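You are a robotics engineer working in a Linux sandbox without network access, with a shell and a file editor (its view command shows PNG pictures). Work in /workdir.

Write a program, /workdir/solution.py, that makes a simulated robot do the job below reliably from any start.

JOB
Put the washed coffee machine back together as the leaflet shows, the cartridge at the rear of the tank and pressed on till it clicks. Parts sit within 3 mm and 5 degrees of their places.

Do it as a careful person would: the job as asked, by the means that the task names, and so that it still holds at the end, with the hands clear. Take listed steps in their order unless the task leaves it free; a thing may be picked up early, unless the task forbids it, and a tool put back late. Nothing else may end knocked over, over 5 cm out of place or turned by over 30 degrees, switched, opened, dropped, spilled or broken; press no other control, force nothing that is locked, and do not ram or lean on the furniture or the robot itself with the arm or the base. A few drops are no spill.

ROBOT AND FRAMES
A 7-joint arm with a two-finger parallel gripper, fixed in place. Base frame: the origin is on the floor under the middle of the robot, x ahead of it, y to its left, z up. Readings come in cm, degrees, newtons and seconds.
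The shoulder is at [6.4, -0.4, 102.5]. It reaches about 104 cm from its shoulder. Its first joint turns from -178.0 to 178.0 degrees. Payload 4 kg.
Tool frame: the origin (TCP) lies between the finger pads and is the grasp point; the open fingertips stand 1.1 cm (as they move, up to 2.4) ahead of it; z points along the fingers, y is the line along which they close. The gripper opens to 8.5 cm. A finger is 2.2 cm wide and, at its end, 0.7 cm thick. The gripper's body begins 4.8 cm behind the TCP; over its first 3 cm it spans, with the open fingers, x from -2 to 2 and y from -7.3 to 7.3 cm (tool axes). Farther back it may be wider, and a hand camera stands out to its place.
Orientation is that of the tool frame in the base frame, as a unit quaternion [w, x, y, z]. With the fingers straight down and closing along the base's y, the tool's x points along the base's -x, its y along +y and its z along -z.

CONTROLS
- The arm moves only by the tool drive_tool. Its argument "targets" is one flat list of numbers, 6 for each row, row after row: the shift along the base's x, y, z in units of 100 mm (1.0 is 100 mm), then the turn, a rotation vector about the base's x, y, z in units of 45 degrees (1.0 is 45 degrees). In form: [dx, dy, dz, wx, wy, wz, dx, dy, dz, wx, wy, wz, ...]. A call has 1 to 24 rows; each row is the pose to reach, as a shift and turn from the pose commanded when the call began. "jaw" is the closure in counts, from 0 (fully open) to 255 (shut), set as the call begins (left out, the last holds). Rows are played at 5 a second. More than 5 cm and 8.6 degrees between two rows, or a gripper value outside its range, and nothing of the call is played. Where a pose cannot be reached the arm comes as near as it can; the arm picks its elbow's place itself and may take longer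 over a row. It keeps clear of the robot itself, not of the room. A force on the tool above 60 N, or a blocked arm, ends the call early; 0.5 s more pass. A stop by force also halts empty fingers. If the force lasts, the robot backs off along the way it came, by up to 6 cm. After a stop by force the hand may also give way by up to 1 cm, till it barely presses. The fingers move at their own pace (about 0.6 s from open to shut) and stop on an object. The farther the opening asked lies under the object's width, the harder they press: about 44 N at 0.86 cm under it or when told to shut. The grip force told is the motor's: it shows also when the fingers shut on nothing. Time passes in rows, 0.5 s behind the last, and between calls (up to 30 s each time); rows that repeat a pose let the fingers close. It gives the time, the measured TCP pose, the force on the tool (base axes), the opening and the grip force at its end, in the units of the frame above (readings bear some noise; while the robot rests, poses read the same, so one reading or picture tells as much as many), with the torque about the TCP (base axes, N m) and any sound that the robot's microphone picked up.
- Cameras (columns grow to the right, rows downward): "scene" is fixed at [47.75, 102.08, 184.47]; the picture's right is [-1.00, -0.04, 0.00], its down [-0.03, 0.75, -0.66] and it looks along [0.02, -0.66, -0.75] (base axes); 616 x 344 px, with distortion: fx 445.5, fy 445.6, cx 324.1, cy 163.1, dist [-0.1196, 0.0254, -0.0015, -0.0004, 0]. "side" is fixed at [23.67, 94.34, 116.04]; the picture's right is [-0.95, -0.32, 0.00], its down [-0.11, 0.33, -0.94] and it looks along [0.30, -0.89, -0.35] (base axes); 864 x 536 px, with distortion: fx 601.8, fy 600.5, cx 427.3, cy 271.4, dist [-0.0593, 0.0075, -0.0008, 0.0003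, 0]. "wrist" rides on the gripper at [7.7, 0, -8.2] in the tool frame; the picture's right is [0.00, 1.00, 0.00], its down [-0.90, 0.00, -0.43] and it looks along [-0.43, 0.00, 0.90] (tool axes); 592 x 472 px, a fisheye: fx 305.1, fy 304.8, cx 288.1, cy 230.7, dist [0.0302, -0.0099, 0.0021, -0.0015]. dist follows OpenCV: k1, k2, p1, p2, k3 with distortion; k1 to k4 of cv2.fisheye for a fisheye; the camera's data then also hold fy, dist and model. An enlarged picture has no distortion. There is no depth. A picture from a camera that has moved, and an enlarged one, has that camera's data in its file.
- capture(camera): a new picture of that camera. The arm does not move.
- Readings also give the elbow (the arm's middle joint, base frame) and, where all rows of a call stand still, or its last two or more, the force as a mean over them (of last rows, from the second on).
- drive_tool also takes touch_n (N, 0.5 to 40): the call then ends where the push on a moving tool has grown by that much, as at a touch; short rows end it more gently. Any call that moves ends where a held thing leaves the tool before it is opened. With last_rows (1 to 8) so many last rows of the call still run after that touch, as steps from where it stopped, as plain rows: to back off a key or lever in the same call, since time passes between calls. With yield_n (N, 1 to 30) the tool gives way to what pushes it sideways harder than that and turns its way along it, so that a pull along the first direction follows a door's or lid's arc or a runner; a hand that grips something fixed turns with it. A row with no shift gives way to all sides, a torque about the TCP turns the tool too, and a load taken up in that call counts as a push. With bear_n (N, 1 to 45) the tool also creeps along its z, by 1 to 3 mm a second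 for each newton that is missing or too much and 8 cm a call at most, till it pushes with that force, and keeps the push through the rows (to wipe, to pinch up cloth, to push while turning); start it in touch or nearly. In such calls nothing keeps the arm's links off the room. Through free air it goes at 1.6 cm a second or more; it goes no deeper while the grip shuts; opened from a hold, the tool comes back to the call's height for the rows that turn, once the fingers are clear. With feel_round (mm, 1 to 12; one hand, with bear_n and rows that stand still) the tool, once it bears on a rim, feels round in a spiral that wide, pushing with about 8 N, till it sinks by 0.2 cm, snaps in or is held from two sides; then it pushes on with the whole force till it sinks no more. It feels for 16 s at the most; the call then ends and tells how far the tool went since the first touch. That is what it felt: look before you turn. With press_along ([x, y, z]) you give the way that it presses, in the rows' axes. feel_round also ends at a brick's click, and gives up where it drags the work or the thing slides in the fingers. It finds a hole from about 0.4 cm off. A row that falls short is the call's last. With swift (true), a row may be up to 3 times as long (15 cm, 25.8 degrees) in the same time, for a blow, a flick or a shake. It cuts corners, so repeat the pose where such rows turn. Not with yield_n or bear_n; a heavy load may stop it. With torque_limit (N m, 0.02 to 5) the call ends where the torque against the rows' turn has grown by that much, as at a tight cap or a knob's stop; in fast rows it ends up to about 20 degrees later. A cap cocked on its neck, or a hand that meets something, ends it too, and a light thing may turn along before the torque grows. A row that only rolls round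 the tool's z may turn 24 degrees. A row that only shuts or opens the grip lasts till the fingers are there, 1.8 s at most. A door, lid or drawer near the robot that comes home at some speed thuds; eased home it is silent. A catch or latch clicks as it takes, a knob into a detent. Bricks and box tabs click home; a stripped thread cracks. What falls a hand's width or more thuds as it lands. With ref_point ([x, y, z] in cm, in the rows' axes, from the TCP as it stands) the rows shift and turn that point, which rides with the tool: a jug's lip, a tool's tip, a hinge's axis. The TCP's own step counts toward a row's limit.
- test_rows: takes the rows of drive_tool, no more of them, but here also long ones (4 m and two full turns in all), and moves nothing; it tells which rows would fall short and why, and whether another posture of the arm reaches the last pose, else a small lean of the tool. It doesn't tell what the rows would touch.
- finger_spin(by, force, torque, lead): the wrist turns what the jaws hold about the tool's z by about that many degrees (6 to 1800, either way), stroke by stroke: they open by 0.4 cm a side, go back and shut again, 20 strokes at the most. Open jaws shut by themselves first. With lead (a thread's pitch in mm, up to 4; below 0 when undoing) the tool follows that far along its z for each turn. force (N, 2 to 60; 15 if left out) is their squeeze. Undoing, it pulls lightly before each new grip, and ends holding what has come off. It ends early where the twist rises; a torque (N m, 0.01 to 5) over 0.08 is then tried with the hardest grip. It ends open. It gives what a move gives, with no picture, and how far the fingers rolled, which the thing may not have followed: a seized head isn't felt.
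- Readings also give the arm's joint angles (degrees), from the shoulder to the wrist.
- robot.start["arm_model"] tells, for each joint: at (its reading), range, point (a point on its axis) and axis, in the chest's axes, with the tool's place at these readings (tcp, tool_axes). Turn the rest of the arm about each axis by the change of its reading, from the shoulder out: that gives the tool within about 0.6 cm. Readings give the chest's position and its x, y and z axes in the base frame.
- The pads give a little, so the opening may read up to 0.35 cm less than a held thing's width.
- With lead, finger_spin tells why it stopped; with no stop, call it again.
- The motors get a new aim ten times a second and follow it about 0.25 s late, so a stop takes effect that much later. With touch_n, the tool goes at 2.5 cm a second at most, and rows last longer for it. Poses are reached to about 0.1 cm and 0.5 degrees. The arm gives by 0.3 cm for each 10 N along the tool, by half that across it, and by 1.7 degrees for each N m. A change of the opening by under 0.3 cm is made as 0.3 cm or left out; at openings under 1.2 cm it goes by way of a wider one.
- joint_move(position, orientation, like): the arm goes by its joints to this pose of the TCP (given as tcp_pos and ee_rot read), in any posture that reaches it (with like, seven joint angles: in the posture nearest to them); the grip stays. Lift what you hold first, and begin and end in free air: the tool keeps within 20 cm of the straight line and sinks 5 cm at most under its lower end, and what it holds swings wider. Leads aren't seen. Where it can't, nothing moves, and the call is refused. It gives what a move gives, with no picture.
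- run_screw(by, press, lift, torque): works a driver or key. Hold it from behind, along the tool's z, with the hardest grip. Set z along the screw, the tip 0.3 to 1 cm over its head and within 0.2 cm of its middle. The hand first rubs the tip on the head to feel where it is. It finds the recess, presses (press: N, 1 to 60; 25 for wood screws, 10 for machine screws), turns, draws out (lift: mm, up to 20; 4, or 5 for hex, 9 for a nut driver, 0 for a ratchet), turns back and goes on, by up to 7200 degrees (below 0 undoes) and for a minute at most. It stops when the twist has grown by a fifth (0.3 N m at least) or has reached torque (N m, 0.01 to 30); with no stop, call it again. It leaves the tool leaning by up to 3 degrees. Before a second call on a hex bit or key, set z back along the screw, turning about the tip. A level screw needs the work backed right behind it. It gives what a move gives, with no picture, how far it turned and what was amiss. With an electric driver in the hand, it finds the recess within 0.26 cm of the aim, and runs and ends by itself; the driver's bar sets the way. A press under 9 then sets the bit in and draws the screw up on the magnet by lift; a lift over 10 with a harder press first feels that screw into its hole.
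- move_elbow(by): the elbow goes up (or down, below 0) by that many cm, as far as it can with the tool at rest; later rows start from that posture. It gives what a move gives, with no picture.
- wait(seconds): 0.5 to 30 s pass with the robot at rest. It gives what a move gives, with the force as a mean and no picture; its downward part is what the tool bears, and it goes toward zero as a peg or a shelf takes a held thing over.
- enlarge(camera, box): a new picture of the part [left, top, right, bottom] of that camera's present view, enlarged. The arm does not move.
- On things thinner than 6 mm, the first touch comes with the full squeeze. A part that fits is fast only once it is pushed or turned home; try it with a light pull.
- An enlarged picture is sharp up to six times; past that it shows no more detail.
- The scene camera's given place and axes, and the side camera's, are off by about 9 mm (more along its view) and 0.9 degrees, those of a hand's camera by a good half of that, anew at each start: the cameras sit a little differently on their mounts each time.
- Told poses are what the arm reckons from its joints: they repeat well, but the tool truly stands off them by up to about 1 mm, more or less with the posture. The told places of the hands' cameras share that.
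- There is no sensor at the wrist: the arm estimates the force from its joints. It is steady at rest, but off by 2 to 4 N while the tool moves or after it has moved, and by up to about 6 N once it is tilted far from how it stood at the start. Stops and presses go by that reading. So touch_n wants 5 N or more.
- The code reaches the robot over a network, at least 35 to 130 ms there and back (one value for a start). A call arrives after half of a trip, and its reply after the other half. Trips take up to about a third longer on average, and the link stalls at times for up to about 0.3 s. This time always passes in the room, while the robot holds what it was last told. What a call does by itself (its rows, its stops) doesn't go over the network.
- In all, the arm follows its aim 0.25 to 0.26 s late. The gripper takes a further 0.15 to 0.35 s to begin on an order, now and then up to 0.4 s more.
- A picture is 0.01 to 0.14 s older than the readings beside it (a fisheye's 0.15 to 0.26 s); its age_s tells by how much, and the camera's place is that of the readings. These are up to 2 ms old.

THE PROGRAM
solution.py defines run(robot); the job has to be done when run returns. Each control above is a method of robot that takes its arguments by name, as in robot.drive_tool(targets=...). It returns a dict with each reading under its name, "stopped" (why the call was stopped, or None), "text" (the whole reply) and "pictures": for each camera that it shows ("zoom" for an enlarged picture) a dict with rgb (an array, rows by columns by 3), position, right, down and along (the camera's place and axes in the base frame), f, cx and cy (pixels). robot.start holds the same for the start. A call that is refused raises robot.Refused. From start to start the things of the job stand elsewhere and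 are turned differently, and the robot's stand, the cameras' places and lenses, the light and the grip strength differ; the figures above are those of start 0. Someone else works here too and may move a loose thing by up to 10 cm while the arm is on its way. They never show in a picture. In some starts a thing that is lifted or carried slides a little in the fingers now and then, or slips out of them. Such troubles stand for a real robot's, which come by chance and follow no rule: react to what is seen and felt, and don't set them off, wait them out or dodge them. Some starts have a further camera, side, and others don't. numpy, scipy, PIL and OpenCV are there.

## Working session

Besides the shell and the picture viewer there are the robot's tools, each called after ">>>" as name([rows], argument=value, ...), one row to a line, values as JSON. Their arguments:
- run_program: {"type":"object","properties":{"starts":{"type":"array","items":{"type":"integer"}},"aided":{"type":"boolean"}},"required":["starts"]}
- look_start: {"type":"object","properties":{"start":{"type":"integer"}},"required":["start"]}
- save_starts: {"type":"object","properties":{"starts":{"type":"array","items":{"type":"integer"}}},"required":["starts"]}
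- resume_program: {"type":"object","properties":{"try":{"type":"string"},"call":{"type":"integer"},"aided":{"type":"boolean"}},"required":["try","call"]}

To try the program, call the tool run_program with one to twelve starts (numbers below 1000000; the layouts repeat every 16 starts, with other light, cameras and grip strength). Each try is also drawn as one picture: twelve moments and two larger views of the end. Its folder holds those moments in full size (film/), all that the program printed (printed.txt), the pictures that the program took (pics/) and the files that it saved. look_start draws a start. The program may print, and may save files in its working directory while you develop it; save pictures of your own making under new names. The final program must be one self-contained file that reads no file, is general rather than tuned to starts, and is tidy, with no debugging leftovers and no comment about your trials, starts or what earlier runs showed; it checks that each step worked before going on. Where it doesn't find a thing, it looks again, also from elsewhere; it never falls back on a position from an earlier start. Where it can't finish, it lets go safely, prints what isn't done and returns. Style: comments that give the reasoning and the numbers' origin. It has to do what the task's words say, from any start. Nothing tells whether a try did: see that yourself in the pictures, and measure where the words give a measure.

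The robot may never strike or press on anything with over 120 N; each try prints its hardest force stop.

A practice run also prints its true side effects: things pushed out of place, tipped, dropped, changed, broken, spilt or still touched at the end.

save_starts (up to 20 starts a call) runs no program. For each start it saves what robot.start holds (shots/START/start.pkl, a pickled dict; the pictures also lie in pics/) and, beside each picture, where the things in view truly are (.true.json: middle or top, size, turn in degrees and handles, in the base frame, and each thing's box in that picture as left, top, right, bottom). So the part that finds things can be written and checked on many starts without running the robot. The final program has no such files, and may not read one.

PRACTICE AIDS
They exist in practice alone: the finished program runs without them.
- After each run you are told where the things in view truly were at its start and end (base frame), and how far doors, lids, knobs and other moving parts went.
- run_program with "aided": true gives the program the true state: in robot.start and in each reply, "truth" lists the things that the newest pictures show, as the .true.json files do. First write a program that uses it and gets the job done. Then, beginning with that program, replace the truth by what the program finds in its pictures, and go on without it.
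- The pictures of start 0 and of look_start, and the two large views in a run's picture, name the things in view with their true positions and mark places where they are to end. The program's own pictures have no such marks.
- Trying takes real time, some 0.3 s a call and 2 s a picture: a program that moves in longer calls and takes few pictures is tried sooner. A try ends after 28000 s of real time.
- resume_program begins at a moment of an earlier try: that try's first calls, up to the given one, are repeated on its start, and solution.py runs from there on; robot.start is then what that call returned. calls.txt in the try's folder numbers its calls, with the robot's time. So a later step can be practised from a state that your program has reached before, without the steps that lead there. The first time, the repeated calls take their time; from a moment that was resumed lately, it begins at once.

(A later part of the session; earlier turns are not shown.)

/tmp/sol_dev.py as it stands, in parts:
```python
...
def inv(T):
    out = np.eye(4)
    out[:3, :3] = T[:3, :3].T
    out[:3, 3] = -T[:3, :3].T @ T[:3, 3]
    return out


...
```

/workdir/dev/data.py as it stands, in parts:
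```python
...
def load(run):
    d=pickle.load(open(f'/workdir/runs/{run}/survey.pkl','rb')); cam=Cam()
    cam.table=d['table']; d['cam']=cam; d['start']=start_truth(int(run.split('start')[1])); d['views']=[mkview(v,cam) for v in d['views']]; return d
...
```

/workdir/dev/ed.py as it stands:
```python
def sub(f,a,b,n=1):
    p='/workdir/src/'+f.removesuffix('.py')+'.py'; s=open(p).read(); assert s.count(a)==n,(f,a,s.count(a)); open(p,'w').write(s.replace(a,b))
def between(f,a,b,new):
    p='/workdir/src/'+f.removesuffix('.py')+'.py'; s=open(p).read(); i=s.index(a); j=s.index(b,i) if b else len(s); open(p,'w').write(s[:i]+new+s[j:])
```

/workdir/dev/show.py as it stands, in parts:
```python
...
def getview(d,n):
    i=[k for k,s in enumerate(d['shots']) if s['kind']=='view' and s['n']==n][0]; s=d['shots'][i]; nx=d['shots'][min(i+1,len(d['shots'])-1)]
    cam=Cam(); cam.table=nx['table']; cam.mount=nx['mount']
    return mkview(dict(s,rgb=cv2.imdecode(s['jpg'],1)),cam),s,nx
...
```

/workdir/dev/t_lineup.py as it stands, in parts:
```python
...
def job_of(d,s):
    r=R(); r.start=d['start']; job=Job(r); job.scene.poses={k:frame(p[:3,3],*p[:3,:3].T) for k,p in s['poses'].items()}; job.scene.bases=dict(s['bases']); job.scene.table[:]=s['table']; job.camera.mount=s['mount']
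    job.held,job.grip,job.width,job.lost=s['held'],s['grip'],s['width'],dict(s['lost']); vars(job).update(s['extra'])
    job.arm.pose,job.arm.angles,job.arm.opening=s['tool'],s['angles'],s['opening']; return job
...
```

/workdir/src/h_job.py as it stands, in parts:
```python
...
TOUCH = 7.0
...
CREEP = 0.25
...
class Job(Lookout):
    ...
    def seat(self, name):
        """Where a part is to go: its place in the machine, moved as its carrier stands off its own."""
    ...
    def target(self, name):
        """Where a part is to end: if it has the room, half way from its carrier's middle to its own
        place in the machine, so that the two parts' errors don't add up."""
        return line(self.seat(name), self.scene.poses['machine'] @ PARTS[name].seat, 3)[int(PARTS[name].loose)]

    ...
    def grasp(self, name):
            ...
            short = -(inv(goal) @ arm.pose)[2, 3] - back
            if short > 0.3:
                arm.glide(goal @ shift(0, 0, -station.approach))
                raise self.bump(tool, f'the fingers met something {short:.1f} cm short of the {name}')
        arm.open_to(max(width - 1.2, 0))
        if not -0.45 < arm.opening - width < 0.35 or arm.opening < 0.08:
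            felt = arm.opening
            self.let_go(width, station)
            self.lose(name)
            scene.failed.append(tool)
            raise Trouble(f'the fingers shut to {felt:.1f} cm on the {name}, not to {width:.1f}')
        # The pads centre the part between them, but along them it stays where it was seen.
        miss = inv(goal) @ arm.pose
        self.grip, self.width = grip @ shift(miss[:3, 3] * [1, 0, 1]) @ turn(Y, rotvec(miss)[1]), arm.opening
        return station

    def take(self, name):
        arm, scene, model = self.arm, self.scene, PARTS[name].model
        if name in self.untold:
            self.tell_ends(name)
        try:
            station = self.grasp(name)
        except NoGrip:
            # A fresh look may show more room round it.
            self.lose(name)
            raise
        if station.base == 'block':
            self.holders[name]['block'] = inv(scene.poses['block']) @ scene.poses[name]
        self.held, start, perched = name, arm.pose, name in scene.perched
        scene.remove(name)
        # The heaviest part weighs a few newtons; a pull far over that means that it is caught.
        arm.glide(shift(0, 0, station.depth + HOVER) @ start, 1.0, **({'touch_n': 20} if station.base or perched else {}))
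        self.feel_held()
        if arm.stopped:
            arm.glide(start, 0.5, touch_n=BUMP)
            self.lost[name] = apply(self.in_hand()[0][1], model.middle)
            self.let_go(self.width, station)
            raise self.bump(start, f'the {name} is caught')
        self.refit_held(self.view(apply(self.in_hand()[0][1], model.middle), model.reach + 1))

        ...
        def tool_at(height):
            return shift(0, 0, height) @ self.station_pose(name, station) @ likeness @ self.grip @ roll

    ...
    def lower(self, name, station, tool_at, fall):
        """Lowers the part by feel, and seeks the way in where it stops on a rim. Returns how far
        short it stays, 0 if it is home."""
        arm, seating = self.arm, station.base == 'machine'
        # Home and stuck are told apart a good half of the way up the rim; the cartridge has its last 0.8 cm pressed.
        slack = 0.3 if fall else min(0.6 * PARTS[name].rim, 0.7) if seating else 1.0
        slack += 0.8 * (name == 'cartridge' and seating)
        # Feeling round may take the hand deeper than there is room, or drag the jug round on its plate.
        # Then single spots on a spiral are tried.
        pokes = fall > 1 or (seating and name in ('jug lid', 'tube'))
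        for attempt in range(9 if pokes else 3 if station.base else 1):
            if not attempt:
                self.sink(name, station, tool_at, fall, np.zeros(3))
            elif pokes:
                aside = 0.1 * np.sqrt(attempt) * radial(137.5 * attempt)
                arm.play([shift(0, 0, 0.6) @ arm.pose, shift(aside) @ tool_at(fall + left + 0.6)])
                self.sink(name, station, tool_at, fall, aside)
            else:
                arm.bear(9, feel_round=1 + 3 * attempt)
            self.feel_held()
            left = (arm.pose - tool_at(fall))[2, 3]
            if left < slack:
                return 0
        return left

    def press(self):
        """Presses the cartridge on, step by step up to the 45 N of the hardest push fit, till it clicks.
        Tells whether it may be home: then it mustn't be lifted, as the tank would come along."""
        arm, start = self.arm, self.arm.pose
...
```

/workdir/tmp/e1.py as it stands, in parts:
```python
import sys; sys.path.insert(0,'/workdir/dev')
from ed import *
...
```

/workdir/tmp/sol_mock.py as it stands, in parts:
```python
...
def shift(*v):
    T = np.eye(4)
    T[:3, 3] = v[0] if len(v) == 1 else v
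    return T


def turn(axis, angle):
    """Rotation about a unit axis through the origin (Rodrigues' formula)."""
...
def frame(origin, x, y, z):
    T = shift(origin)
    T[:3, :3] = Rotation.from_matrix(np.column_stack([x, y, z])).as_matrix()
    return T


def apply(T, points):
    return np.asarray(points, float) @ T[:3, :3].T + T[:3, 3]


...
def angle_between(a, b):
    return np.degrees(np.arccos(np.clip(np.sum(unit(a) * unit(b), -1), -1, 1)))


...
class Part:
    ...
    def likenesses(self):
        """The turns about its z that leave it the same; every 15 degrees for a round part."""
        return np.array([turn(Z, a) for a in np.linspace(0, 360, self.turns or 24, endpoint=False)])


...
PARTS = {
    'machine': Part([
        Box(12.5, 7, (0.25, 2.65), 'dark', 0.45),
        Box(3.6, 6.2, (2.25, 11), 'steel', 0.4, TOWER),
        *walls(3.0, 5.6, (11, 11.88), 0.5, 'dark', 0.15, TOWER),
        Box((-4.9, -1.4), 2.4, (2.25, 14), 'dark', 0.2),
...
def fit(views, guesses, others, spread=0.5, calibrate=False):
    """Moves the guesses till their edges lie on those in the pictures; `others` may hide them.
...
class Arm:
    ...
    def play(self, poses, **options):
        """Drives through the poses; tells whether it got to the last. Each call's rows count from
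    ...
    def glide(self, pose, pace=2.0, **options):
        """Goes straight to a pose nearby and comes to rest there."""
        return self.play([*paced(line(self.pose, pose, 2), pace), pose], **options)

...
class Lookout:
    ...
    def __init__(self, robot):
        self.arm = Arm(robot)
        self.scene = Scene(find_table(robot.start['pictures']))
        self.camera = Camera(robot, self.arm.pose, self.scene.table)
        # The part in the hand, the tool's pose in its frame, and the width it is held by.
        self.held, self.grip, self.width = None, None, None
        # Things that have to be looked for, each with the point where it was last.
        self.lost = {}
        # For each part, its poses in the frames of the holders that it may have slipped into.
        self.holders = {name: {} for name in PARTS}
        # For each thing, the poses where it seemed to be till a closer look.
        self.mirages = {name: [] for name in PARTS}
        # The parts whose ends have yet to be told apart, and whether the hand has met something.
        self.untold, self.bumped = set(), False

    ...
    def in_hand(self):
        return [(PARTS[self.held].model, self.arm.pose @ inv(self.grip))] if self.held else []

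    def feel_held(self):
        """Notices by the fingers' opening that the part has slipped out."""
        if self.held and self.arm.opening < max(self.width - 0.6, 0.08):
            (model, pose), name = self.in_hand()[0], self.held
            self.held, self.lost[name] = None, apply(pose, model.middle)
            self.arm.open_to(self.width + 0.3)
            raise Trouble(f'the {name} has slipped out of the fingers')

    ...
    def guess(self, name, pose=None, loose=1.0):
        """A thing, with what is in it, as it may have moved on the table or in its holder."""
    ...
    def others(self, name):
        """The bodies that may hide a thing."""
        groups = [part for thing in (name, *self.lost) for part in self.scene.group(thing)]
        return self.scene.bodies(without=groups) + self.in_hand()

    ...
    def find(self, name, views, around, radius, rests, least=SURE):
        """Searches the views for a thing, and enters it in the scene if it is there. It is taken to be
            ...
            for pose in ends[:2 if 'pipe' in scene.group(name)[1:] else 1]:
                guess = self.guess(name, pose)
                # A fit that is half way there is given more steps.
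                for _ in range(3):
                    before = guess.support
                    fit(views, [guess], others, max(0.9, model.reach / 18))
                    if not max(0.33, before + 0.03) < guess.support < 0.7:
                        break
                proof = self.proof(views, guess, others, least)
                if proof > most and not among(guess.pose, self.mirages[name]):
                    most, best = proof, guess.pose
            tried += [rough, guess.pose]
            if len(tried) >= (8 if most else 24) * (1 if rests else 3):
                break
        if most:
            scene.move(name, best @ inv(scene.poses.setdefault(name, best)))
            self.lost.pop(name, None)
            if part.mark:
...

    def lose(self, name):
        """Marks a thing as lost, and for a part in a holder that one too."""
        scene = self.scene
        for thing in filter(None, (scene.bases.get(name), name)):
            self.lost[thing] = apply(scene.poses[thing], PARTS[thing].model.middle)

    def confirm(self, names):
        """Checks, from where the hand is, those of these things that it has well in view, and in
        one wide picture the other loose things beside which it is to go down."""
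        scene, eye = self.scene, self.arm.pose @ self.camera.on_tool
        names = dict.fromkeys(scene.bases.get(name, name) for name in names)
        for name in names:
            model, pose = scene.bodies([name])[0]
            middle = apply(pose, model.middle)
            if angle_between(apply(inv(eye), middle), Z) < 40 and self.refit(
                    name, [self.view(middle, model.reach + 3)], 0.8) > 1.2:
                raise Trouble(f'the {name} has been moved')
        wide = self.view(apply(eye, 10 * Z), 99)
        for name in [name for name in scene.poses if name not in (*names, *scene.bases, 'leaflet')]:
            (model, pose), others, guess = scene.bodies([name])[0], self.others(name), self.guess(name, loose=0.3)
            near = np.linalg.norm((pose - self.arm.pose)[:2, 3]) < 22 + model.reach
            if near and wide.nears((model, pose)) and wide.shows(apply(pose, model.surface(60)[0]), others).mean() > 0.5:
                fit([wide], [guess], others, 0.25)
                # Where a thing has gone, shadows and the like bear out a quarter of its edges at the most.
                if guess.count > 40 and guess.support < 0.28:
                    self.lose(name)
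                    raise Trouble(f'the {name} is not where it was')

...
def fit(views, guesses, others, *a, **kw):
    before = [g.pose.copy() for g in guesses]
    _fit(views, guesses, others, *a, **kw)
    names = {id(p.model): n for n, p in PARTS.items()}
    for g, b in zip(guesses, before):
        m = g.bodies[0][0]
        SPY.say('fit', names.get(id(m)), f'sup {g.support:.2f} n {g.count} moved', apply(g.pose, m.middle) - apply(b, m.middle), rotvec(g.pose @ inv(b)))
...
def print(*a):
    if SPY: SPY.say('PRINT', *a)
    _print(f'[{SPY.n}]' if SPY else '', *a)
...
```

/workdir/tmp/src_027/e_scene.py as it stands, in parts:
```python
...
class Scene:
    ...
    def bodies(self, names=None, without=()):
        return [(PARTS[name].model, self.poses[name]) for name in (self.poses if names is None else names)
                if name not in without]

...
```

```bash
cd /workdir; for f in runs/02[5689]_*/log.txt runs/03[02]_*/log.txt; do o=$(grep "OFF:" $f | sed 's/.*OFF: //' | cut -c1-200); fr=$(grep -B6 "feel_round" $f | grep "> lower" | sed 's/.*lower //' | tr '\n' ','); echo "${f:5:3} ${f:14:4} [$fr] $o"; done | grep -v "\[\] $"
```

```text
025 1042 [jug lid,outlet arm,] cartridge [-0.03  0.12  0.2 ] yaw 0 tilt 1
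025 1043 [] mesh [ 0.24 -0.08 -0.03] yaw 0 tilt 1; basket lid [ 0.35  0.06 -0.03] yaw 0 tilt 1; outlet arm [  2.49   4.48 -12.7 ] yaw 63 tilt 100
025 1044 [tank,] 
025 1047 [scoop,outlet arm,] 
025 1049 [] tube [ 0.12  0.22 -0.  ] yaw 0 tilt 0
025 1051 [tank,tank,] 
025 1055 [tank,] scoop [-0.02  0.02 -0.  ] yaw 38 tilt 0; outlet arm [-23.54  -9.39 -21.9 ] yaw -96 tilt 0
025 1057 [] tank [-11.53  -3.61 -11.  ] yaw 6 tilt 0; cartridge [-30.16 -13.3  -14.4 ] yaw 0 tilt 90; pipe [-21.92 -18.58 -11.  ] yaw 0 tilt 0; tank lid [-18.63   9.42 -20.47] yaw -53 tilt 0; jug [19.95  8.24 -2.
026 1043 [] tank [-11.81   6.59 -11.  ] yaw -19 tilt 0; cartridge [-15.22 -10.97 -14.4 ] yaw 0 tilt 90; pipe [-24.61 -22.42 -11.  ] yaw 0 tilt 0; tank lid [-24.69   4.8  -20.47] yaw -68 tilt 0; jug [17.88 -2.37 -
026 1055 [] tank [ -5.17  15.26 -11.  ] yaw -148 tilt 0; cartridge [-15.1   30.89 -14.4 ] yaw 0 tilt 90; pipe [-20.27  20.8  -11.  ] yaw 0 tilt 0; tank lid [  0.12  33.16 -20.47] yaw -39 tilt 0; jug [-14.47 -38.0
026 1058 [] tank [  1.15  22.78 -11.  ] yaw -53 tilt 0; cartridge [-40.73   7.4  -14.4 ] yaw 0 tilt 90; pipe [-27.12   0.74 -11.  ] yaw 0 tilt 0; tank lid [-11.26  20.51 -20.47] yaw -19 tilt 0; jug [20.79 -1.6  -
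026 1059 [] tank [-11.81   6.59 -11.  ] yaw -19 tilt 0; cartridge [-15.22 -10.97 -14.4 ] yaw 0 tilt 90; pipe [-24.61 -22.42 -11.  ] yaw 0 tilt 0; tank lid [-24.69   4.8  -20.47] yaw -68 tilt 0; jug [17.88 -2.37 -
026 1061 [] tank [-10.2   7.3 -11. ] yaw 172 tilt 0; cartridge [-13.  -10.8 -14.4] yaw 0 tilt 90; pipe [-24.7 -18.2 -11. ] yaw 0 tilt 0; tank lid [-22.4   14.4  -20.47] yaw -88 tilt 0; jug [14.87  7.9  -2.63] yaw
026 1062 [] tank [ 10.12 -16.67 -11.  ] yaw -105 tilt 0; cartridge [ 33.88  -1.48 -14.4 ] yaw 0 tilt 90; pipe [ 40.49  16.29 -11.  ] yaw 0 tilt 0; tank lid [ 27.42 -19.77 -20.47] yaw 5 tilt 0; jug [-28.82  -7.74 
026 1063 [] tank [-11.53  11.46 -11.  ] yaw -121 tilt 0; cartridge [-26.23  -2.5  -14.4 ] yaw 0 tilt 90; pipe [-28.18  -8.57 -11.  ] yaw 0 tilt 0; tank lid [-30.45  17.15 -20.47] yaw -79 tilt 0; jug [19.59  6.24 
026 1064 [] tank [-14.15   4.83 -11.  ] yaw -102 tilt 0; cartridge [-28.35 -14.17 -14.4 ] yaw 0 tilt 90; pipe [-17.14  -9.6  -11.  ] yaw 0 tilt 0; tank lid [-19.87  23.32 -20.47] yaw -72 tilt 0; jug [16.89 -1.81 
026 1065 [] tank [-13.86   3.33 -11.  ] yaw 177 tilt 0; cartridge [-36.22   1.74 -14.4 ] yaw 0 tilt 90; pipe [-25.16  -7.16 -11.  ] yaw 0 tilt 0; tank lid [-24.6    4.62 -20.47] yaw 19 tilt 0; jug [20.8   3.55 -2
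026 1066 [] tank [-13.17  -1.16 -11.  ] yaw -6 tilt 0; cartridge [-38.6    1.66 -14.4 ] yaw 0 tilt 90; pipe [-30.99 -18.19 -11.  ] yaw 0 tilt 0; tank lid [-29.22  11.39 -20.47] yaw 7 tilt 0; jug [19.3   5.12 -2.6
026 1067 [] tank [-10.59  -4.74 -11.  ] yaw -162 tilt 0; cartridge [-36.47 -16.98 -14.4 ] yaw 0 tilt 90; pipe [-23.52 -21.59 -11.  ] yaw 0 tilt 0; tank lid [-25.92   3.69 -20.47] yaw 23 tilt 0; jug [16.59  8.66 -
028 1111 [tank lid,] cartridge [0.02 0.25 0.1 ] yaw 0 tilt 1; outlet arm [ -9.44 -33.48 -96.  ] yaw 143 tilt 90
028 1113 [basket lid,] 
028 1115 [] pipe [ -7.66  -7.15 -11.4 ] yaw 0 tilt 0; tank lid [-25.92   3.69 -20.47] yaw 23 tilt 0; jug [16.59  8.66 -2.63] yaw -20 tilt 0; jug lid [35.73  3.42 -9.9 ] yaw 0 tilt 0; tube [-30.14 -20.54  -4.2 ] y
028 1119 [jug lid,] cartridge [0.14 0.15 0.1 ] yaw 0 tilt 1; jug [ 0.26  0.22 -0.03] yaw 7 tilt 0
029 1126 [bracket,] 
029 1127 [pipe,] 
029 1131 [] pipe [-0.07 -0.1   0.  ] yaw 0 tilt 180
030 1128 [] outlet arm [-42.48   2.49 -21.9 ] yaw -166 tilt 0
030 1130 [bracket,] 
030 1132 [bracket,] 
030 1139 [] jug [ 0.26  0.07 -0.03] yaw 1 tilt 0
030 1142 [] tank [-0.23  7.81 28.3 ] yaw 7 tilt 49; cartridge [-0.67  6.43 26.3 ] yaw 0 tilt 46; pipe [ 40.49  16.29 -11.  ] yaw 0 tilt 0; tank lid [ 27.42 -19.77 -20.47] yaw 5 tilt 0; jug [-28.82  -7.74  -2.63] 
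030 1143 [outlet arm,] 
032 1138 [outlet arm,] 
032 1140 [] scoop [ 0.15 -0.1  -0.  ] yaw -1 tilt 3
032 1141 [tank,] 
032 1144 [outlet arm,] 
032 1145 [tank,] mesh [ 0.2   0.1  -0.03] yaw 0 tilt 1
032 1146 [] tank [-14.42   0.1   -9.3 ] yaw 137 tilt 179; cartridge [-38.6    1.66 -14.4 ] yaw 0 tilt 90; pipe [-30.99 -18.19 -11.  ] yaw 0 tilt 0; tank lid [-29.22  11.39 -20.47] yaw 7 tilt 0; jug [19.3   5.12 -
032 1151 [outlet arm,] pipe [ 0.2  -0.14  0.  ] yaw 0 tilt 1; tank lid [ 0.2  -0.14 -0.07] yaw 0 tilt 0; basket lid [ 0.25 -0.21 -0.03] yaw 0 tilt 2; outlet arm [ 0.35 -0.22 -0.1 ] yaw 0 tilt 1
```

```bash
cd /workdir/dev; cat > /tmp/e.py <<'E'
import sys; sys.path.insert(0,'/workdir/dev')
from ed import *
sub('g_look','''        # Things that have to be looked for, each with the point where it was last.
        self.lost = {}
''','''        # Things that have to be looked for, each with the point where it was last; and which way was up then, in its own frame.
        self.lost, self.ups = {}, {name: Z for name in PARTS}
''')
sub('g_look','''            (model, pose), name = self.in_hand()[0], self.held
            self.held, self.lost[name] = None, apply(pose, model.middle)
''','''            name = self.held
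            self.lose(name)
            self.held = None
''')
between('g_look','    def lose(self','    def confirm(','''    def lose(self, name):
        """Marks a thing as lost, and for a part in a holder that one too."""
        for thing in filter(None, (self.scene.bases.get(name), name)):
            model, pose = (self.in_hand() if thing == self.held else self.scene.bodies([thing]))[0]
            self.lost[thing], self.ups[thing] = apply(pose, model.middle), pose[2, :3]

''')
sub('h_job','''            self.lost[name] = apply(self.in_hand()[0][1], model.middle)
''','''            self.lose(name)
''')
sub('g_look','''                proof = self.proof(views, guess, others, least)
''','''                # The tank, being clear, looks much the same upside down; a thing has more likely stayed as it was.
                tumble = angle_between(guess.pose[2, :3] @ part.likenesses()[:, :3, :3], self.ups[name]).min()
                proof = self.proof(views, guess, others, least) * (1 - tumble / 720)
''')
sub('h_job','''            if left < slack:
                return 0
''','''            if left < slack:
                if attempt and seating and not pokes:
                    # Feeling round has pushed the part, and those under it, to the end of their play.
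                    middle = self.target(name) @ inv(self.seat(name)) @ tool_at(fall + left + 0.2)
                    arm.glide(middle, CREEP / 2, touch_n=TOUCH)
                return 0
''')
E
python3 /tmp/e.py; cat ../src/e_scene.py | sed -n 1,75p
cat > t_t1146.py <<'E'
from t_lineup import *
d=pickle.load(open('/workdir/runs/032_start1146/shots.pkl','rb'))
part=PARTS['tank']; model=part.model
for ns in ([44],[47,50],[147],[150,154],[160]):
    vs=[getview(d,n) for n in ns]; job=job_of(d,vs[-1][1]); views=[v for v,_,_ in vs]
    for v in views: v.camera=job.camera
    job.ups={n:Z for n in PARTS}
    job.find('tank',views,job.lost['tank']*[1,1,0]+74*Z,14 if len(ns)==1 else 0,part.rests,0.49)
    p=job.scene.poses['tank']; out=[]
    for q in (p,p@shift(model.middle)@turn(Y,180)@shift(-model.middle)):
        g=job.guess('tank',q); fit(views,[g],job.others('tank'),0.3); out.append((round(q[2,2]),round(g.support,2),g.count,round(job.proof(views,g,job.others('tank'),0.4),2)))
    print(ns,out)
E
python3 t_t1146.py
```

```text
from d_arm import *


# ----------------------------------------------------------------------------------------
# Where things are, and ways between them.
# ----------------------------------------------------------------------------------------
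def placed(poses, balls):
    """Balls given in a frame, for each of that frame's poses."""
    centres = balls[..., :3] @ np.swapaxes(poses[..., :3, :3], -1, -2) + poses[..., None, :3, 3]
    return np.concatenate([centres, np.broadcast_to(balls[..., 3:], (*centres.shape[:-1], 1))], -1)


def gaps_to(model, pose, balls, most):
    """How far each ball is from a thing; no more is told than `most`."""
    gaps = np.full(balls.shape[:-1], float(most))
    local = apply(inv(pose), balls[..., :3])
    outside = np.abs(local - model.middle) - model.half
    near = np.maximum(np.maximum(outside[..., 0], outside[..., 1]), outside[..., 2]) - balls[..., 3] < most
    gaps[near] = np.minimum(model.distance(local[near]) - balls[..., 3][near], most)
    return gaps


class Scene:
    """The table and the poses of the things on it. A part in the hand is not among them.
    `bases` tells for parts in the machine or the block which of the two they are in.
    `perched` names parts that lie anyhow on other things, and `failed` holds tool poses at which
    something went wrong."""

    def __init__(self, table):
        self.table, self.poses, self.bases, self.perched, self.failed = table, {}, {}, set(), []

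    @property
    def height(self):
        return self.table[2, 3]

    def group(self, name):
        """A thing and the parts that are in it."""
        return [name] + [part for part, base in self.bases.items() if base == name]

    def bodies(self, names=None, without=()):
        return [(PARTS[name].model, self.poses[name]) for name in (self.poses if names is None else names)
                if name not in without]

    def move(self, name, motion):
        for part in self.group(name):
            self.poses[part] = motion @ self.poses[part]

    def remove(self, name):
        self.bases.pop(name, None)
        self.perched.discard(name)
        return self.poses.pop(name, None)

    def too_low(self, balls, least):
        """How much each set of balls lacks to be over the height `least`, and over all things within
        10 cm: so far each may have been moved since it was seen. The leaflet stands out of the way."""
        safe = np.full(balls.shape[:-1], least)
        for model, pose in self.bodies(without=['leaflet']):
            top = apply(pose, model.points)[:, 2].max() + 1
            if top > least:
                level = balls[..., :3] * [1, 1, 0] + apply(pose, model.middle) * Z
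                outside = np.maximum(np.abs(apply(inv(pose), level) - model.middle) - model.half, 0)
                safe = np.where(np.linalg.norm(outside, axis=-1) < 10 + balls[..., 3], np.maximum(safe, top), safe)
        return np.max(safe - balls @ [0, 0, 1, -1], -1, initial=0)

    def clearance(self, balls, without=(), most=3.0, table_spare=0.0):
        """The least gap of each set of balls to the table, the room and the things. Walls and a
        counter stand just past the table's ends and back."""
        if not balls.size:
            return np.zeros(balls.shape[:-2])
        x, y, z = np.moveaxis(apply(inv(self.table), balls[..., :3]), -1, 0)
        room = np.minimum(TABLE_HALF[0] - np.abs(x), TABLE_HALF[1] - y) - balls[..., 3]
        gaps = np.minimum(room, (z - balls[..., 3]) * (1 + table_spare))
        flat = balls.reshape(-1, 4)
        low, high = (flat[:, :3] - flat[:, 3:]).min(0), (flat[:, :3] + flat[:, 3:]).max(0)
        for model, pose in self.bodies(without=without):
[44] [(0, np.float64(0.57), np.int64(156), np.float64(1.5)), (0, np.float64(0.6), np.int64(174), np.float64(1.95))]
[47, 50] [(1, np.float64(0.71), np.int64(534), np.float64(5.93)), (-1, np.float64(0.68), np.int64(708), np.float64(6.14))]
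[147] [(-1, np.float64(0.65), np.int64(153), np.float64(2.52)), (1, np.float64(0.62), np.int64(130), np.float64(1.91))]
[150, 154] [(1, np.float64(0.64), np.int64(580), np.float64(4.46)), (-1, np.float64(0.63), np.int64(679), np.float64(4.78))]
[160] [(1, np.float64(0.63), np.int64(132), np.float64(2.07)), (-1, np.float64(0.65), np.int64(154), np.float64(2.52))]
```

```bash
cd /workdir; timeout 570 ./mocks 2 3; cat tmp/mocks.txt; ./dv; rm -rf runs/01[0-5]_* 2>/dev/null; du -sh runs
```

```text
3:       1 3 calls 331 pics 155 sim 718 real 52
2:       1 2 calls 328 pics 155 sim 714 real 58
2706 lines
17G	runs
```

>>> run_program(starts=[1146,1148,1149,1150,1152,1153,1155,1158,1159,1163], aided=true)

```text
start 1146: the program ran to its end; ended at 1198 s after 644 calls; force stops 0; side effects: none; picture: runs/033_start1146/film.png
truly, at the start (base frame, cm): coffee machine middle [59.4, -6.3, 82.5], turned -92.0 degrees; water tank middle [59.0, 15.4, 79.0], turned -98.0 degrees; riser pipe middle [42.6, 33.8, 80.2], turned -98.0 degrees; tank lid middle [72.1, 31.0, 75.2], turned 95.0 degrees; coffee jug middle [63.6, -32.6, 78.0], turned -172.0 degrees; jug lid middle [66.9, -45.8, 75.1], turned -67.0 degrees; mixing tube middle [41.7, 26.9, 78.6], turned -98.0 degrees; basket bracket middle [40.5, -17.8, 75.4], turned -147.0 degrees; filter basket middle [44.6, -32.5, 77.0], turned -70.0 degrees; mesh filter middle [42.3, 1.2, 76.3], turned -84.0 degrees; basket lid middle [52.9, -45.1, 75.8], turned -96.0 degrees; outlet arm middle [75.8, 15.7, 75.2], turned 81.0 degrees; coffee scoop middle [49.8, 13.2, 74.9], turned -3.0 degrees; filter cartridge middle [65.9, 40.6, 75.3], turned -52.0 degrees; drying block middle [41.7, 26.9, 75.6],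 turned -98.0 degrees
truly, at the end (base frame, cm): coffee machine middle [59.4, -6.3, 82.5], turned -92.0 degrees; water tank middle [59.8, 2.2, 90.0], turned -92.0 degrees; riser pipe middle [59.7, 2.2, 91.2], turned 88.0 degrees; tank lid middle [59.8, 2.2, 95.6], turned 88.0 degrees; coffee jug middle [59.2, -13.3, 80.6], turned -92.0 degrees; jug lid middle [59.2, -11.3, 85.0], turned -85.0 degrees; mixing tube middle [59.2, -11.3, 82.8], turned -92.0 degrees; basket bracket middle [59.3, -8.9, 89.3], turned -92.0 degrees; filter basket middle [59.2, -11.2, 90.2], turned 21.0 degrees; mesh filter middle [59.2, -11.2, 90.0], turned -99.0 degrees; basket lid middle [59.1, -11.3, 94.5], turned 37.0 degrees; outlet arm middle [59.4, -4.6, 97.0], turned -92.0 degrees; coffee scoop middle [54.3, -4.0, 81.2], turned -94.0 degrees; filter cartridge middle [63.0, 2.1, 89.7], turned -176.0 degrees
truly, parts that move: microwave start button slides from 0 (shut) to 2 (open) mm: -0 at the start, -0 to -0 on the way, -0 at the end
[161] Trying again: the tank lid is not where it was.
[459] Trying again: the scoop stops 0.7 cm short.
[498] Trying again: the scoop stops 0.5 cm short.
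[514] HEARD 514 thud None
[516] Trying again: the scoop is not where it was.
[642] The coffee machine is together again.
[644] OFF: 
[644] calls 644 time 1198.1 cpu 133

start 1148: the program ran to its end; ended at 1102 s after 573 calls; force stops 0; side effects: none; picture: runs/033_start1148/film.png
truly, at the start (base frame, cm): coffee machine middle [67.9, 17.8, 82.5], turned -89.0 degrees; water tank middle [74.9, 36.6, 79.0], turned -98.0 degrees; riser pipe middle [50.2, 52.2, 80.2], turned -85.0 degrees; tank lid middle [65.5, 57.0, 75.2], turned 8.0 degrees; coffee jug middle [76.6, -3.3, 78.0], turned 8.0 degrees; jug lid middle [65.5, -34.3, 75.1], turned -176.0 degrees; mixing tube middle [50.9, 45.2, 78.6], turned -85.0 degrees; basket bracket middle [51.9, -0.4, 75.4], turned -91.0 degrees; filter basket middle [52.3, -19.1, 77.0], turned 108.0 degrees; mesh filter middle [63.0, -0.4, 76.3], turned -95.0 degrees; basket lid middle [72.4, -16.9, 75.8], turned -99.0 degrees; outlet arm middle [51.7, 23.1, 75.2], turned -140.0 degrees; coffee scoop middle [48.4, 35.5, 75.1], turned -166.0 degrees; filter cartridge middle [62.0, 42.1, 75.3], turned 67.0 degrees
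truly, at the end (base frame, cm): coffee machine middle [67.9, 17.8, 82.5], turned -89.0 degrees; water tank middle [67.7, 26.3, 90.0], turned -89.0 degrees; riser pipe middle [67.7, 26.4, 91.2], turned -179.0 degrees; tank lid middle [67.8, 26.4, 95.6], turned -89.0 degrees; coffee jug middle [68.1, 10.9, 80.6], turned -89.0 degrees; jug lid middle [68.0, 12.8, 85.0], turned -134.0 degrees; mixing tube middle [68.0, 12.8, 82.8], turned 32.0 degrees; basket bracket middle [68.0, 15.2, 89.3], turned -89.0 degrees; filter basket middle [68.0, 12.9, 90.2], turned -178.0 degrees; mesh filter middle [67.9, 12.9, 90.0], turned 58.0 degrees; basket lid middle [68.0, 12.9, 94.5], turned -24.0 degrees; outlet arm middle [67.9, 19.7, 97.0], turned -89.0 degrees; coffee scoop middle [62.7, 19.9, 81.3], turned -89.0 degrees; filter cartridge middle [70.9, 26.4, 89.8], turned -168.0 degrees
truly, parts that move: microwave start button slides from 0 (shut) to 2 (open) mm: -0 at the start, -0 to -0 on the way, -0 at the end
[46] Trying again: the tank is not where it was.
[311] Trying again: the tube has slipped out of the fingers.
[571] The coffee machine is together again.
[573] OFF: 
[573] calls 573 time 1101.8 cpu 123

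start 1149: the program ran to its end; ended at 1039 s after 526 calls; force stops 0; side effects: none; picture: runs/033_start1149/film.png
truly, at the start (base frame, cm): coffee machine middle [67.3, 0.5, 82.5], turned -91.0 degrees; water tank middle [66.3, 19.4, 79.0], turned -74.0 degrees; riser pipe middle [49.3, 29.8, 80.2], turned -82.0 degrees; tank lid middle [53.2, 3.8, 75.2], turned 150.0 degrees; coffee jug middle [79.6, -21.8, 78.0], turned 171.0 degrees; jug lid middle [76.7, -43.4, 75.1], turned 121.0 degrees; mixing tube middle [50.3, 22.9, 78.6], turned -82.0 degrees; basket bracket middle [52.4, -11.7, 75.4], turned -92.0 degrees; filter basket middle [52.9, -26.2, 77.0], turned -81.0 degrees; mesh filter middle [64.2, -22.4, 76.3], turned -95.0 degrees; basket lid middle [62.0, -42.0, 75.8], turned -143.0 degrees; outlet arm middle [78.1, 26.6, 75.2], turned 111.0 degrees; coffee scoop middle [79.3, 7.8, 74.9], turned -45.0 degrees; filter cartridge middle [60.4, 46.3, 75.3], turned -41.0 degrees; drying block middle [50.3, 22.9, 75.6], turned -82.0 degrees
truly, at the end (base frame, cm): coffee machine middle [67.3, 0.5, 82.5], turned -91.0 degrees; water tank middle [67.4, 8.9, 90.0], turned -91.0 degrees; riser pipe middle [67.4, 9.0, 91.2], turned 179.0 degrees; tank lid middle [67.4, 8.9, 95.6], turned 89.0 degrees; coffee jug middle [67.2, -6.5, 80.6], turned -91.0 degrees; jug lid middle [67.3, -4.5, 85.0], turned -178.0 degrees; mixing tube middle [67.3, -4.6, 82.8], turned -91.0 degrees; basket bracket middle [67.2, -2.1, 89.3], turned -91.0 degrees; filter basket middle [67.2, -4.6, 90.2], turned -76.0 degrees; mesh filter middle [67.1, -4.6, 90.0], turned -28.0 degrees; basket lid middle [67.3, -4.6, 94.5], turned -34.0 degrees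; outlet arm middle [67.3, 2.2, 97.0], turned -90.0 degrees; coffee scoop middle [62.1, 2.7, 81.2], turned -90.0 degrees; filter cartridge middle [70.6, 8.9, 89.8], turned 169.0 degrees
[524] The coffee machine is together again.
[526] OFF: 
[526] calls 526 time 1038.2 cpu 126

start 1150: the program ran to its end; ended at 1019 s after 552 calls; force stops 0; side effects: none; picture: runs/033_start1150/film.png
truly, at the start (base frame, cm): coffee machine middle [68.9, -3.2, 82.5], turned -88.0 degrees; water tank middle [71.7, 20.4, 79.0], turned 69.0 degrees; riser pipe middle [60.5, 30.1, 80.2], turned -93.0 degrees; tank lid middle [56.7, 43.1, 75.2], turned 159.0 degrees; coffee jug middle [77.4, -27.0, 78.0], turned 20.0 degrees; jug lid middle [79.6, -43.3, 75.1], turned -172.0 degrees; mixing tube middle [60.1, 23.1, 78.6], turned -93.0 degrees; basket bracket middle [52.6, -10.9, 75.4], turned -76.0 degrees; filter basket middle [50.3, -37.6, 77.0], turned -121.0 degrees; mesh filter middle [62.3, -24.7, 76.3], turned -82.0 degrees; basket lid middle [63.5, -45.7, 75.8], turned 175.0 degrees; outlet arm middle [80.1, 5.1, 75.2], turned -93.0 degrees; coffee scoop middle [47.8, 7.1, 74.9], turned 28.0 degrees; filter cartridge middle [48.5, 19.6, 75.3], turned -24.0 degrees; drying block middle [60.1, 23.1, 75.6], turned -93.0 degrees
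truly, at the end (base frame, cm): coffee machine middle [68.9, -3.2, 82.5], turned -88.0 degrees; water tank middle [68.6, 5.3, 90.0], turned -88.0 degrees; riser pipe middle [68.6, 5.3, 91.2], turned -178.0 degrees; tank lid middle [68.7, 5.4, 95.6], turned 92.0 degrees; coffee jug middle [69.2, -10.1, 80.6], turned -88.0 degrees; jug lid middle [69.3, -8.1, 85.0], turned -109.0 degrees; mixing tube middle [69.3, -8.1, 82.8], turned -148.0 degrees; basket bracket middle [69.1, -5.7, 89.3], turned -88.0 degrees; filter basket middle [69.1, -8.1, 90.2], turned -87.0 degrees; mesh filter middle [69.2, -8.2, 90.0], turned -33.0 degrees; basket lid middle [69.2, -8.1, 94.5], turned -89.0 degrees; outlet arm middle [68.9, -1.5, 97.0], turned -87.0 degrees; coffee scoop middle [63.7, -1.1, 81.2], turned -88.0 degrees; filter cartridge middle [71.8, 5.5, 89.8], turned 173.0 degrees
truly, parts that move: microwave start button slides from 0 (shut) to 2 (open) mm: -0 at the start, -0 to -0 on the way, -0 at the end
solution.py:508: RuntimeWarning: overflow encountered in cast
  uv = uv.astype(np.float32)
[174] Trying again: the tank lid has slipped out of the fingers.
[409] Trying again: the basket lid has slipped out of the fingers.
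[550] The coffee machine is together again.
[552] OFF: jug lid [-0.09  0.23  0.  ] yaw 0 tilt 0; tube [-0.09  0.23 -0.  ] yaw 0 tilt 0
[552] calls 552 time 1019.1 cpu 115

start 1152: the program ran to its end; ended at 955 s after 515 calls; force stops 0; side effects: none; picture: runs/033_start1152/film.png
truly, at the start (base frame, cm): coffee machine middle [64.1, 0.5, 82.5], turned -98.0 degrees; water tank middle [76.9, 21.0, 79.0], turned -115.0 degrees; riser pipe middle [48.5, 34.5, 80.2], turned -90.0 degrees; tank lid middle [66.4, 38.0, 75.2], turned -22.0 degrees; coffee jug middle [72.1, -21.5, 78.0], turned -87.0 degrees; jug lid middle [70.2, -44.0, 75.1], turned -160.0 degrees; mixing tube middle [48.5, 27.5, 78.6], turned -90.0 degrees; basket bracket middle [44.3, -12.1, 75.4], turned 141.0 degrees; filter basket middle [46.5, -34.7, 77.0], turned 117.0 degrees; mesh filter middle [60.3, -22.6, 76.3], turned 79.0 degrees; basket lid middle [59.0, -33.5, 75.8], turned -90.0 degrees; outlet arm middle [48.2, 7.6, 75.2], turned 88.0 degrees; coffee scoop middle [53.7, 46.4, 74.9], turned -43.0 degrees; filter cartridge middle [57.3, 23.6, 75.3], turned 75.0 degrees; drying block middle [48.5, 27.5, 75.6], turned -90.0 degrees
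truly, at the end (base frame, cm): coffee machine middle [64.1, 0.5, 82.5], turned -98.0 degrees; water tank middle [65.2, 8.9, 90.0], turned -98.0 degrees; riser pipe middle [65.2, 8.8, 91.2], turned -97.0 degrees; tank lid middle [65.2, 8.8, 95.6], turned -98.0 degrees; coffee jug middle [63.0, -6.3, 80.6], turned -98.0 degrees; jug lid middle [63.3, -4.3, 85.0], turned -61.0 degrees; mixing tube middle [63.3, -4.3, 82.8], turned -99.0 degrees; basket bracket middle [63.7, -2.0, 89.3], turned -98.0 degrees; filter basket middle [63.4, -4.5, 90.2], turned -146.0 degrees; mesh filter middle [63.3, -4.6, 90.0], turned -80.0 degrees; basket lid middle [63.4, -4.6, 94.5], turned 27.0 degrees; outlet arm middle [64.2, 2.0, 97.0], turned -98.0 degrees; coffee scoop middle [59.1, 3.5, 81.3], turned -100.0 degrees; filter cartridge middle [68.4, 8.4, 89.8], turned 178.0 degrees
truly, parts that move: microwave start button slides from 0 (shut) to 2 (open) mm: -0 at the start, -0 to -0 on the way, -0 at the end
[44] Trying again: the tank is not where it was.
[513] The coffee machine is together again.
[515] OFF: outlet arm [ 0.25 -0.11 -0.1 ] yaw 0 tilt 1
[515] calls 515 time 955.0 cpu 108

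start 1153: the program ran to its end; ended at 1150 s after 599 calls; force stops 0; side effects: none; picture: runs/033_start1153/film.png
truly, at the start (base frame, cm): coffee machine middle [68.8, 2.3, 82.5], turned -96.0 degrees; water tank middle [67.3, 22.6, 79.0], turned -90.0 degrees; riser pipe middle [53.5, 34.5, 80.2], turned -90.0 degrees; tank lid middle [81.0, 28.3, 75.2], turned 31.0 degrees; coffee jug middle [74.2, -25.2, 78.0], turned -87.0 degrees; jug lid middle [74.7, -41.6, 75.1], turned -76.0 degrees; mixing tube middle [53.5, 27.5, 78.6], turned -90.0 degrees; basket bracket middle [50.4, -11.5, 75.4], turned 165.0 degrees; filter basket middle [50.9, -25.0, 77.0], turned -78.0 degrees; mesh filter middle [63.7, -18.9, 76.3], turned -89.0 degrees; basket lid middle [55.7, -39.3, 75.8], turned 5.0 degrees; outlet arm middle [53.9, 4.6, 75.2], turned 107.0 degrees; coffee scoop middle [57.6, 35.6, 74.9], turned 17.0 degrees; filter cartridge middle [62.8, 41.8, 75.3], turned 93.0 degrees; drying block middle [53.5, 27.5, 75.6], turned -90.0 degrees
truly, at the end (base frame, cm): coffee machine middle [68.8, 2.3, 82.5], turned -96.0 degrees; water tank middle [69.7, 10.7, 90.0], turned -96.0 degrees; riser pipe middle [69.7, 10.7, 91.2], turned -127.0 degrees; tank lid middle [69.7, 10.8, 95.6], turned -96.0 degrees; coffee jug middle [68.0, -4.6, 80.6], turned -96.0 degrees; jug lid middle [68.0, -2.6, 85.0], turned 50.0 degrees; mixing tube middle [68.1, -2.7, 82.8], turned 84.0 degrees; basket bracket middle [68.5, -0.3, 89.3], turned -96.0 degrees; filter basket middle [68.2, -2.6, 90.2], turned -103.0 degrees; mesh filter middle [68.2, -2.7, 90.0], turned 28.0 degrees; basket lid middle [68.2, -2.6, 94.5], turned 132.0 degrees;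 outlet arm middle [68.9, 4.0, 97.0], turned -96.0 degrees; coffee scoop middle [63.9, 5.0, 81.2], turned -97.0 degrees; filter cartridge middle [72.9, 10.3, 89.8], turned 161.0 degrees
truly, parts that move: microwave start button slides from 0 (shut) to 2 (open) mm: -0 at the start, -0 to -0 on the way, -0 at the end
[221] Trying again: the tank lid is not where it was.
[597] The coffee machine is together again.
[599] OFF: jug lid [-0.04 -0.28  0.  ] yaw 0 tilt 0
[599] calls 599 time 1149.5 cpu 144

start 1155: the program ran to its end; ended at 984 s after 544 calls; force stops 0; side effects: none; picture: runs/033_start1155/film.png
truly, at the start (base frame, cm): coffee machine middle [69.2, 29.6, 82.5], turned -41.0 degrees; water tank middle [58.2, 47.9, 79.0], turned -60.0 degrees; riser pipe middle [29.5, 34.4, 80.2], turned -49.0 degrees; tank lid middle [47.3, 55.0, 75.2], turned -109.0 degrees; coffee jug middle [86.3, 11.6, 78.0], turned -52.0 degrees; jug lid middle [98.2, 5.9, 75.1], turned 136.0 degrees; mixing tube middle [34.2, 29.2, 78.6], turned -49.0 degrees; basket bracket middle [60.1, 4.7, 75.4], turned -45.0 degrees; filter basket middle [71.7, -7.2, 77.0], turned -40.0 degrees; mesh filter middle [67.1, 11.3, 76.3], turned -46.0 degrees; basket lid middle [88.8, -10.7, 75.8], turned -68.0 degrees; outlet arm middle [52.6, 21.8, 75.2], turned -41.0 degrees; coffee scoop middle [47.2, 11.9, 74.9], turned -31.0 degrees; filter cartridge middle [46.2, 39.3, 75.3], turned 59.0 degrees; drying block middle [34.2, 29.2, 75.6], turned -49.0 degrees
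truly, at the end (base frame, cm): coffee machine middle [63.2, 27.8, 82.5], turned -41.0 degrees; water tank middle [56.7, 33.4, 90.0], turned -41.0 degrees; riser pipe middle [56.7, 33.3, 91.2], turned -131.0 degrees; tank lid middle [56.7, 33.3, 95.6], turned -41.0 degrees; coffee jug middle [68.5, 23.2, 80.6], turned -41.0 degrees; jug lid middle [66.9, 24.4, 85.0], turned -145.0 degrees; mixing tube middle [67.0, 24.4, 82.8], turned -12.0 degrees; basket bracket middle [65.1, 26.1, 89.3], turned -41.0 degrees; filter basket middle [67.0, 24.6, 90.2], turned -18.0 degrees; mesh filter middle [66.9, 24.7, 90.0], turned 26.0 degrees; basket lid middle [67.0, 24.6, 94.5], turned 4.0 degrees; outlet arm middle [61.8, 28.9, 97.0], turned -41.0 degrees; coffee scoop middle [58.1, 25.3, 81.2], turned -41.0 degrees; filter cartridge middle [58.9, 35.7, 89.7], turned -126.0 degrees
truly, parts that move: microwave start button slides from 0 (shut) to 2 (open) mm: -0 at the start, -0 to -0 on the way, -0 at the end
[54] Trying again: the machine is not where it was.
[542] The coffee machine is together again.
[544] OFF: 
[544] calls 544 time 983.9 cpu 119

start 1158: the program ran to its end; ended at 1023 s after 520 calls; force stops 0; side effects: none; picture: runs/033_start1158/film.png
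truly, at the start (base frame, cm): coffee machine middle [67.3, 10.4, 82.5], turned 92.0 degrees; water tank middle [83.9, 12.6, 79.0], turned -13.0 degrees; riser pipe middle [49.9, 41.8, 80.2], turned -96.0 degrees; tank lid middle [86.4, 30.0, 75.2], turned -83.0 degrees; coffee jug middle [75.8, -11.3, 78.0], turned -78.0 degrees; jug lid middle [67.5, -42.5, 75.1], turned -105.0 degrees; mixing tube middle [49.2, 34.8, 78.6], turned -96.0 degrees; basket bracket middle [54.0, -11.6, 75.4], turned -92.0 degrees; filter basket middle [49.6, -31.3, 77.0], turned 144.0 degrees; mesh filter middle [64.2, -9.7, 76.3], turned 85.0 degrees; basket lid middle [67.5, -25.7, 75.8], turned 170.0 degrees; outlet arm middle [51.5, 10.4, 75.2], turned -134.0 degrees; coffee scoop middle [54.0, 20.8, 74.9], turned -62.0 degrees; filter cartridge middle [64.7, 35.7, 75.3], turned 75.0 degrees; drying block middle [49.2, 34.8, 75.6], turned -96.0 degrees
truly, at the end (base frame, cm): coffee machine middle [67.3, 10.4, 82.5], turned 92.0 degrees; water tank middle [67.5, 1.8, 90.0], turned 92.0 degrees; riser pipe middle [67.5, 1.8, 91.2], turned -176.0 degrees; tank lid middle [67.4, 1.8, 95.6], turned -88.0 degrees; coffee jug middle [67.1, 17.4, 80.6], turned 92.0 degrees; jug lid middle [67.1, 15.4, 85.0], turned -145.0 degrees; mixing tube middle [67.1, 15.4, 82.8], turned -73.0 degrees; basket bracket middle [67.2, 13.0, 89.3], turned 92.0 degrees; filter basket middle [67.0, 15.3, 90.2], turned -177.0 degrees; mesh filter middle [67.1, 15.4, 90.0], turned 92.0 degrees; basket lid middle [67.0, 15.3, 94.5], turned -90.0 degrees; outlet arm middle [67.2, 8.6, 97.0], turned 92.0 degrees; coffee scoop middle [72.6, 8.4, 81.2], turned 91.0 degrees; filter cartridge middle [64.4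, 1.8, 89.8], turned -157.0 degrees
truly, parts that move: microwave start button slides from 0 (shut) to 2 (open) mm: -0 at the start, -0 to -0 on the way, -0 at the end
[165] Trying again: the tank lid has been moved.
[168] Trying again: the tank lid is not where it was.
[518] The coffee machine is together again.
[520] OFF: tank lid [-0.1   0.2  -0.07] yaw 0 tilt 0
[520] calls 520 time 1023.0 cpu 124

start 1159: the program ran to its end; ended at 1130 s after 592 calls; force stops 0; side effects: none; picture: runs/033_start1159/film.png
truly, at the start (base frame, cm): coffee machine middle [50.3, 38.7, 82.5], turned -34.0 degrees; water tank middle [40.1, 59.4, 79.0], turned -155.0 degrees; riser pipe middle [15.1, 52.1, 80.2], turned -46.0 degrees; tank lid middle [27.6, 74.7, 75.2], turned 67.0 degrees; coffee jug middle [75.7, 29.1, 78.0], turned -43.0 degrees; jug lid middle [87.2, 16.7, 75.1], turned 92.0 degrees; mixing tube middle [20.0, 47.0, 78.6], turned -46.0 degrees; basket bracket middle [47.7, 16.2, 75.4], turned -49.0 degrees; filter basket middle [57.8, 2.3, 77.0], turned 85.0 degrees; mesh filter middle [64.9, 22.6, 76.3], turned 127.0 degrees; basket lid middle [74.7, 7.5, 75.8], turned -110.0 degrees; outlet arm middle [31.0, 27.3, 75.2], turned 137.0 degrees; coffee scoop middle [33.8, 31.9, 74.9], turned -133.0 degrees; filter cartridge middle [21.9, 58.7, 75.3], turned -112.0 degrees; drying block middle [20.0, 47.0, 75.6], turned -46.0 degrees
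truly, at the end (base frame, cm): coffee machine middle [50.3, 38.8, 82.5], turned -34.0 degrees; water tank middle [43.4, 43.4, 90.0], turned -34.0 degrees; riser pipe middle [43.3, 43.5, 91.2], turned -30.0 degrees; tank lid middle [43.3, 43.4, 95.6], turned -34.0 degrees; coffee jug middle [56.2, 34.8, 80.6], turned -34.0 degrees; jug lid middle [54.5, 35.9, 85.0], turned 174.0 degrees; mixing tube middle [54.5, 35.9, 82.8], turned 161.0 degrees; basket bracket middle [52.5, 37.3, 89.3], turned -34.0 degrees; filter basket middle [54.4, 35.8, 90.2], turned -36.0 degrees; mesh filter middle [54.5, 35.9, 90.0], turned -173.0 degrees; basket lid middle [54.4, 35.8, 94.5], turned 19.0 degrees; outlet arm middle [48.9, 39.6, 97.0], turned -35.0 degrees; coffee scoop middle [45.6, 35.7, 81.2], turned -36.0 degrees; filter cartridge middle [45.2, 46.1, 89.7], turned -150.0 degrees
truly, parts that move: microwave start button slides from 0 (shut) to 2 (open) mm: -0 at the start, -0 to -0 on the way, -0 at the end
[169] HEARD 169 thud tank lid
[170] Trying again: the tank lid has slipped out of the fingers.
[518] Trying again: the outlet arm has slipped out of the fingers.
[565] Trying again: the outlet arm stops 0.8 cm short.
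[590] The coffee machine is together again.
[592] OFF: jug [ 0.29 -0.02 -0.03] yaw 0 tilt 0; basket [ 0.08 -0.19 -0.07] yaw 0 tilt 1; basket lid [ 0.13 -0.19 -0.03] yaw 0 tilt 1
[592] calls 592 time 1129.5 cpu 126

start 1163: the program ran to its end; ended at 1097 s after 570 calls; force stops 0; side effects: none; picture: runs/033_start1163/film.png
truly, at the start (base frame, cm): coffee machine middle [55.3, 41.6, 82.5], turned -49.0 degrees; water tank middle [39.2, 52.9, 79.0], turned 149.0 degrees; riser pipe middle [18.0, 51.6, 80.2], turned -40.0 degrees; tank lid middle [35.5, 70.0, 75.2], turned -26.0 degrees; coffee jug middle [77.2, 29.6, 78.0], turned -69.0 degrees; jug lid middle [84.6, 13.1, 75.1], turned 99.0 degrees; mixing tube middle [23.3, 47.1, 78.6], turned -40.0 degrees; basket bracket middle [47.3, 18.2, 75.4], turned -47.0 degrees; filter basket middle [59.3, 4.7, 77.0], turned -75.0 degrees; mesh filter middle [63.8, 20.8, 76.3], turned -63.0 degrees; basket lid middle [73.8, -4.2, 75.8], turned -175.0 degrees; outlet arm middle [36.6, 30.7, 75.2], turned -171.0 degrees; coffee scoop middle [6.9, 58.1, 74.9], turned 58.0 degrees; filter cartridge middle [15.4, 66.5, 75.3], turned -176.0 degrees; drying block middle [23.3, 47.1, 75.6], turned -40.0 degrees
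truly, at the end (base frame, cm): coffee machine middle [55.3, 41.6, 82.5], turned -49.0 degrees; water tank middle [49.7, 48.0, 90.0], turned -49.0 degrees; riser pipe middle [49.7, 48.0, 91.2], turned -139.0 degrees; tank lid middle [49.8, 48.0, 95.6], turned -49.0 degrees; coffee jug middle [59.9, 36.3, 80.6], turned -49.0 degrees; jug lid middle [58.6, 37.8, 85.0], turned 156.0 degrees; mixing tube middle [58.6, 37.8, 82.8], turned 161.0 degrees; basket bracket middle [57.0, 39.6, 89.3], turned -49.0 degrees; filter basket middle [58.5, 37.8, 90.2], turned 148.0 degrees; mesh filter middle [58.5, 37.8, 90.0], turned -12.0 degrees; basket lid middle [58.4, 37.8, 94.5], turned -73.0 degrees; outlet arm middle [54.0, 42.9, 97.0], turned -49.0 degrees; coffee scoop middle [49.8, 39.8, 81.3], turned -51.0 degrees; filter cartridge middle [52.2, 50.1, 89.8], turned -24.0 degrees
truly, parts that move: microwave start button slides from 0 (shut) to 2 (open) mm: -0 at the start, -0 to -0 on the way, -0 at the end
[83] HEARD 83 thud cartridge
[84] Trying again: the cartridge has slipped out of the fingers.
[223] Trying again: the tank lid has slipped out of the fingers.
[568] The coffee machine is together again.
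[570] OFF: 
[570] calls 570 time 1096.7 cpu 128
```

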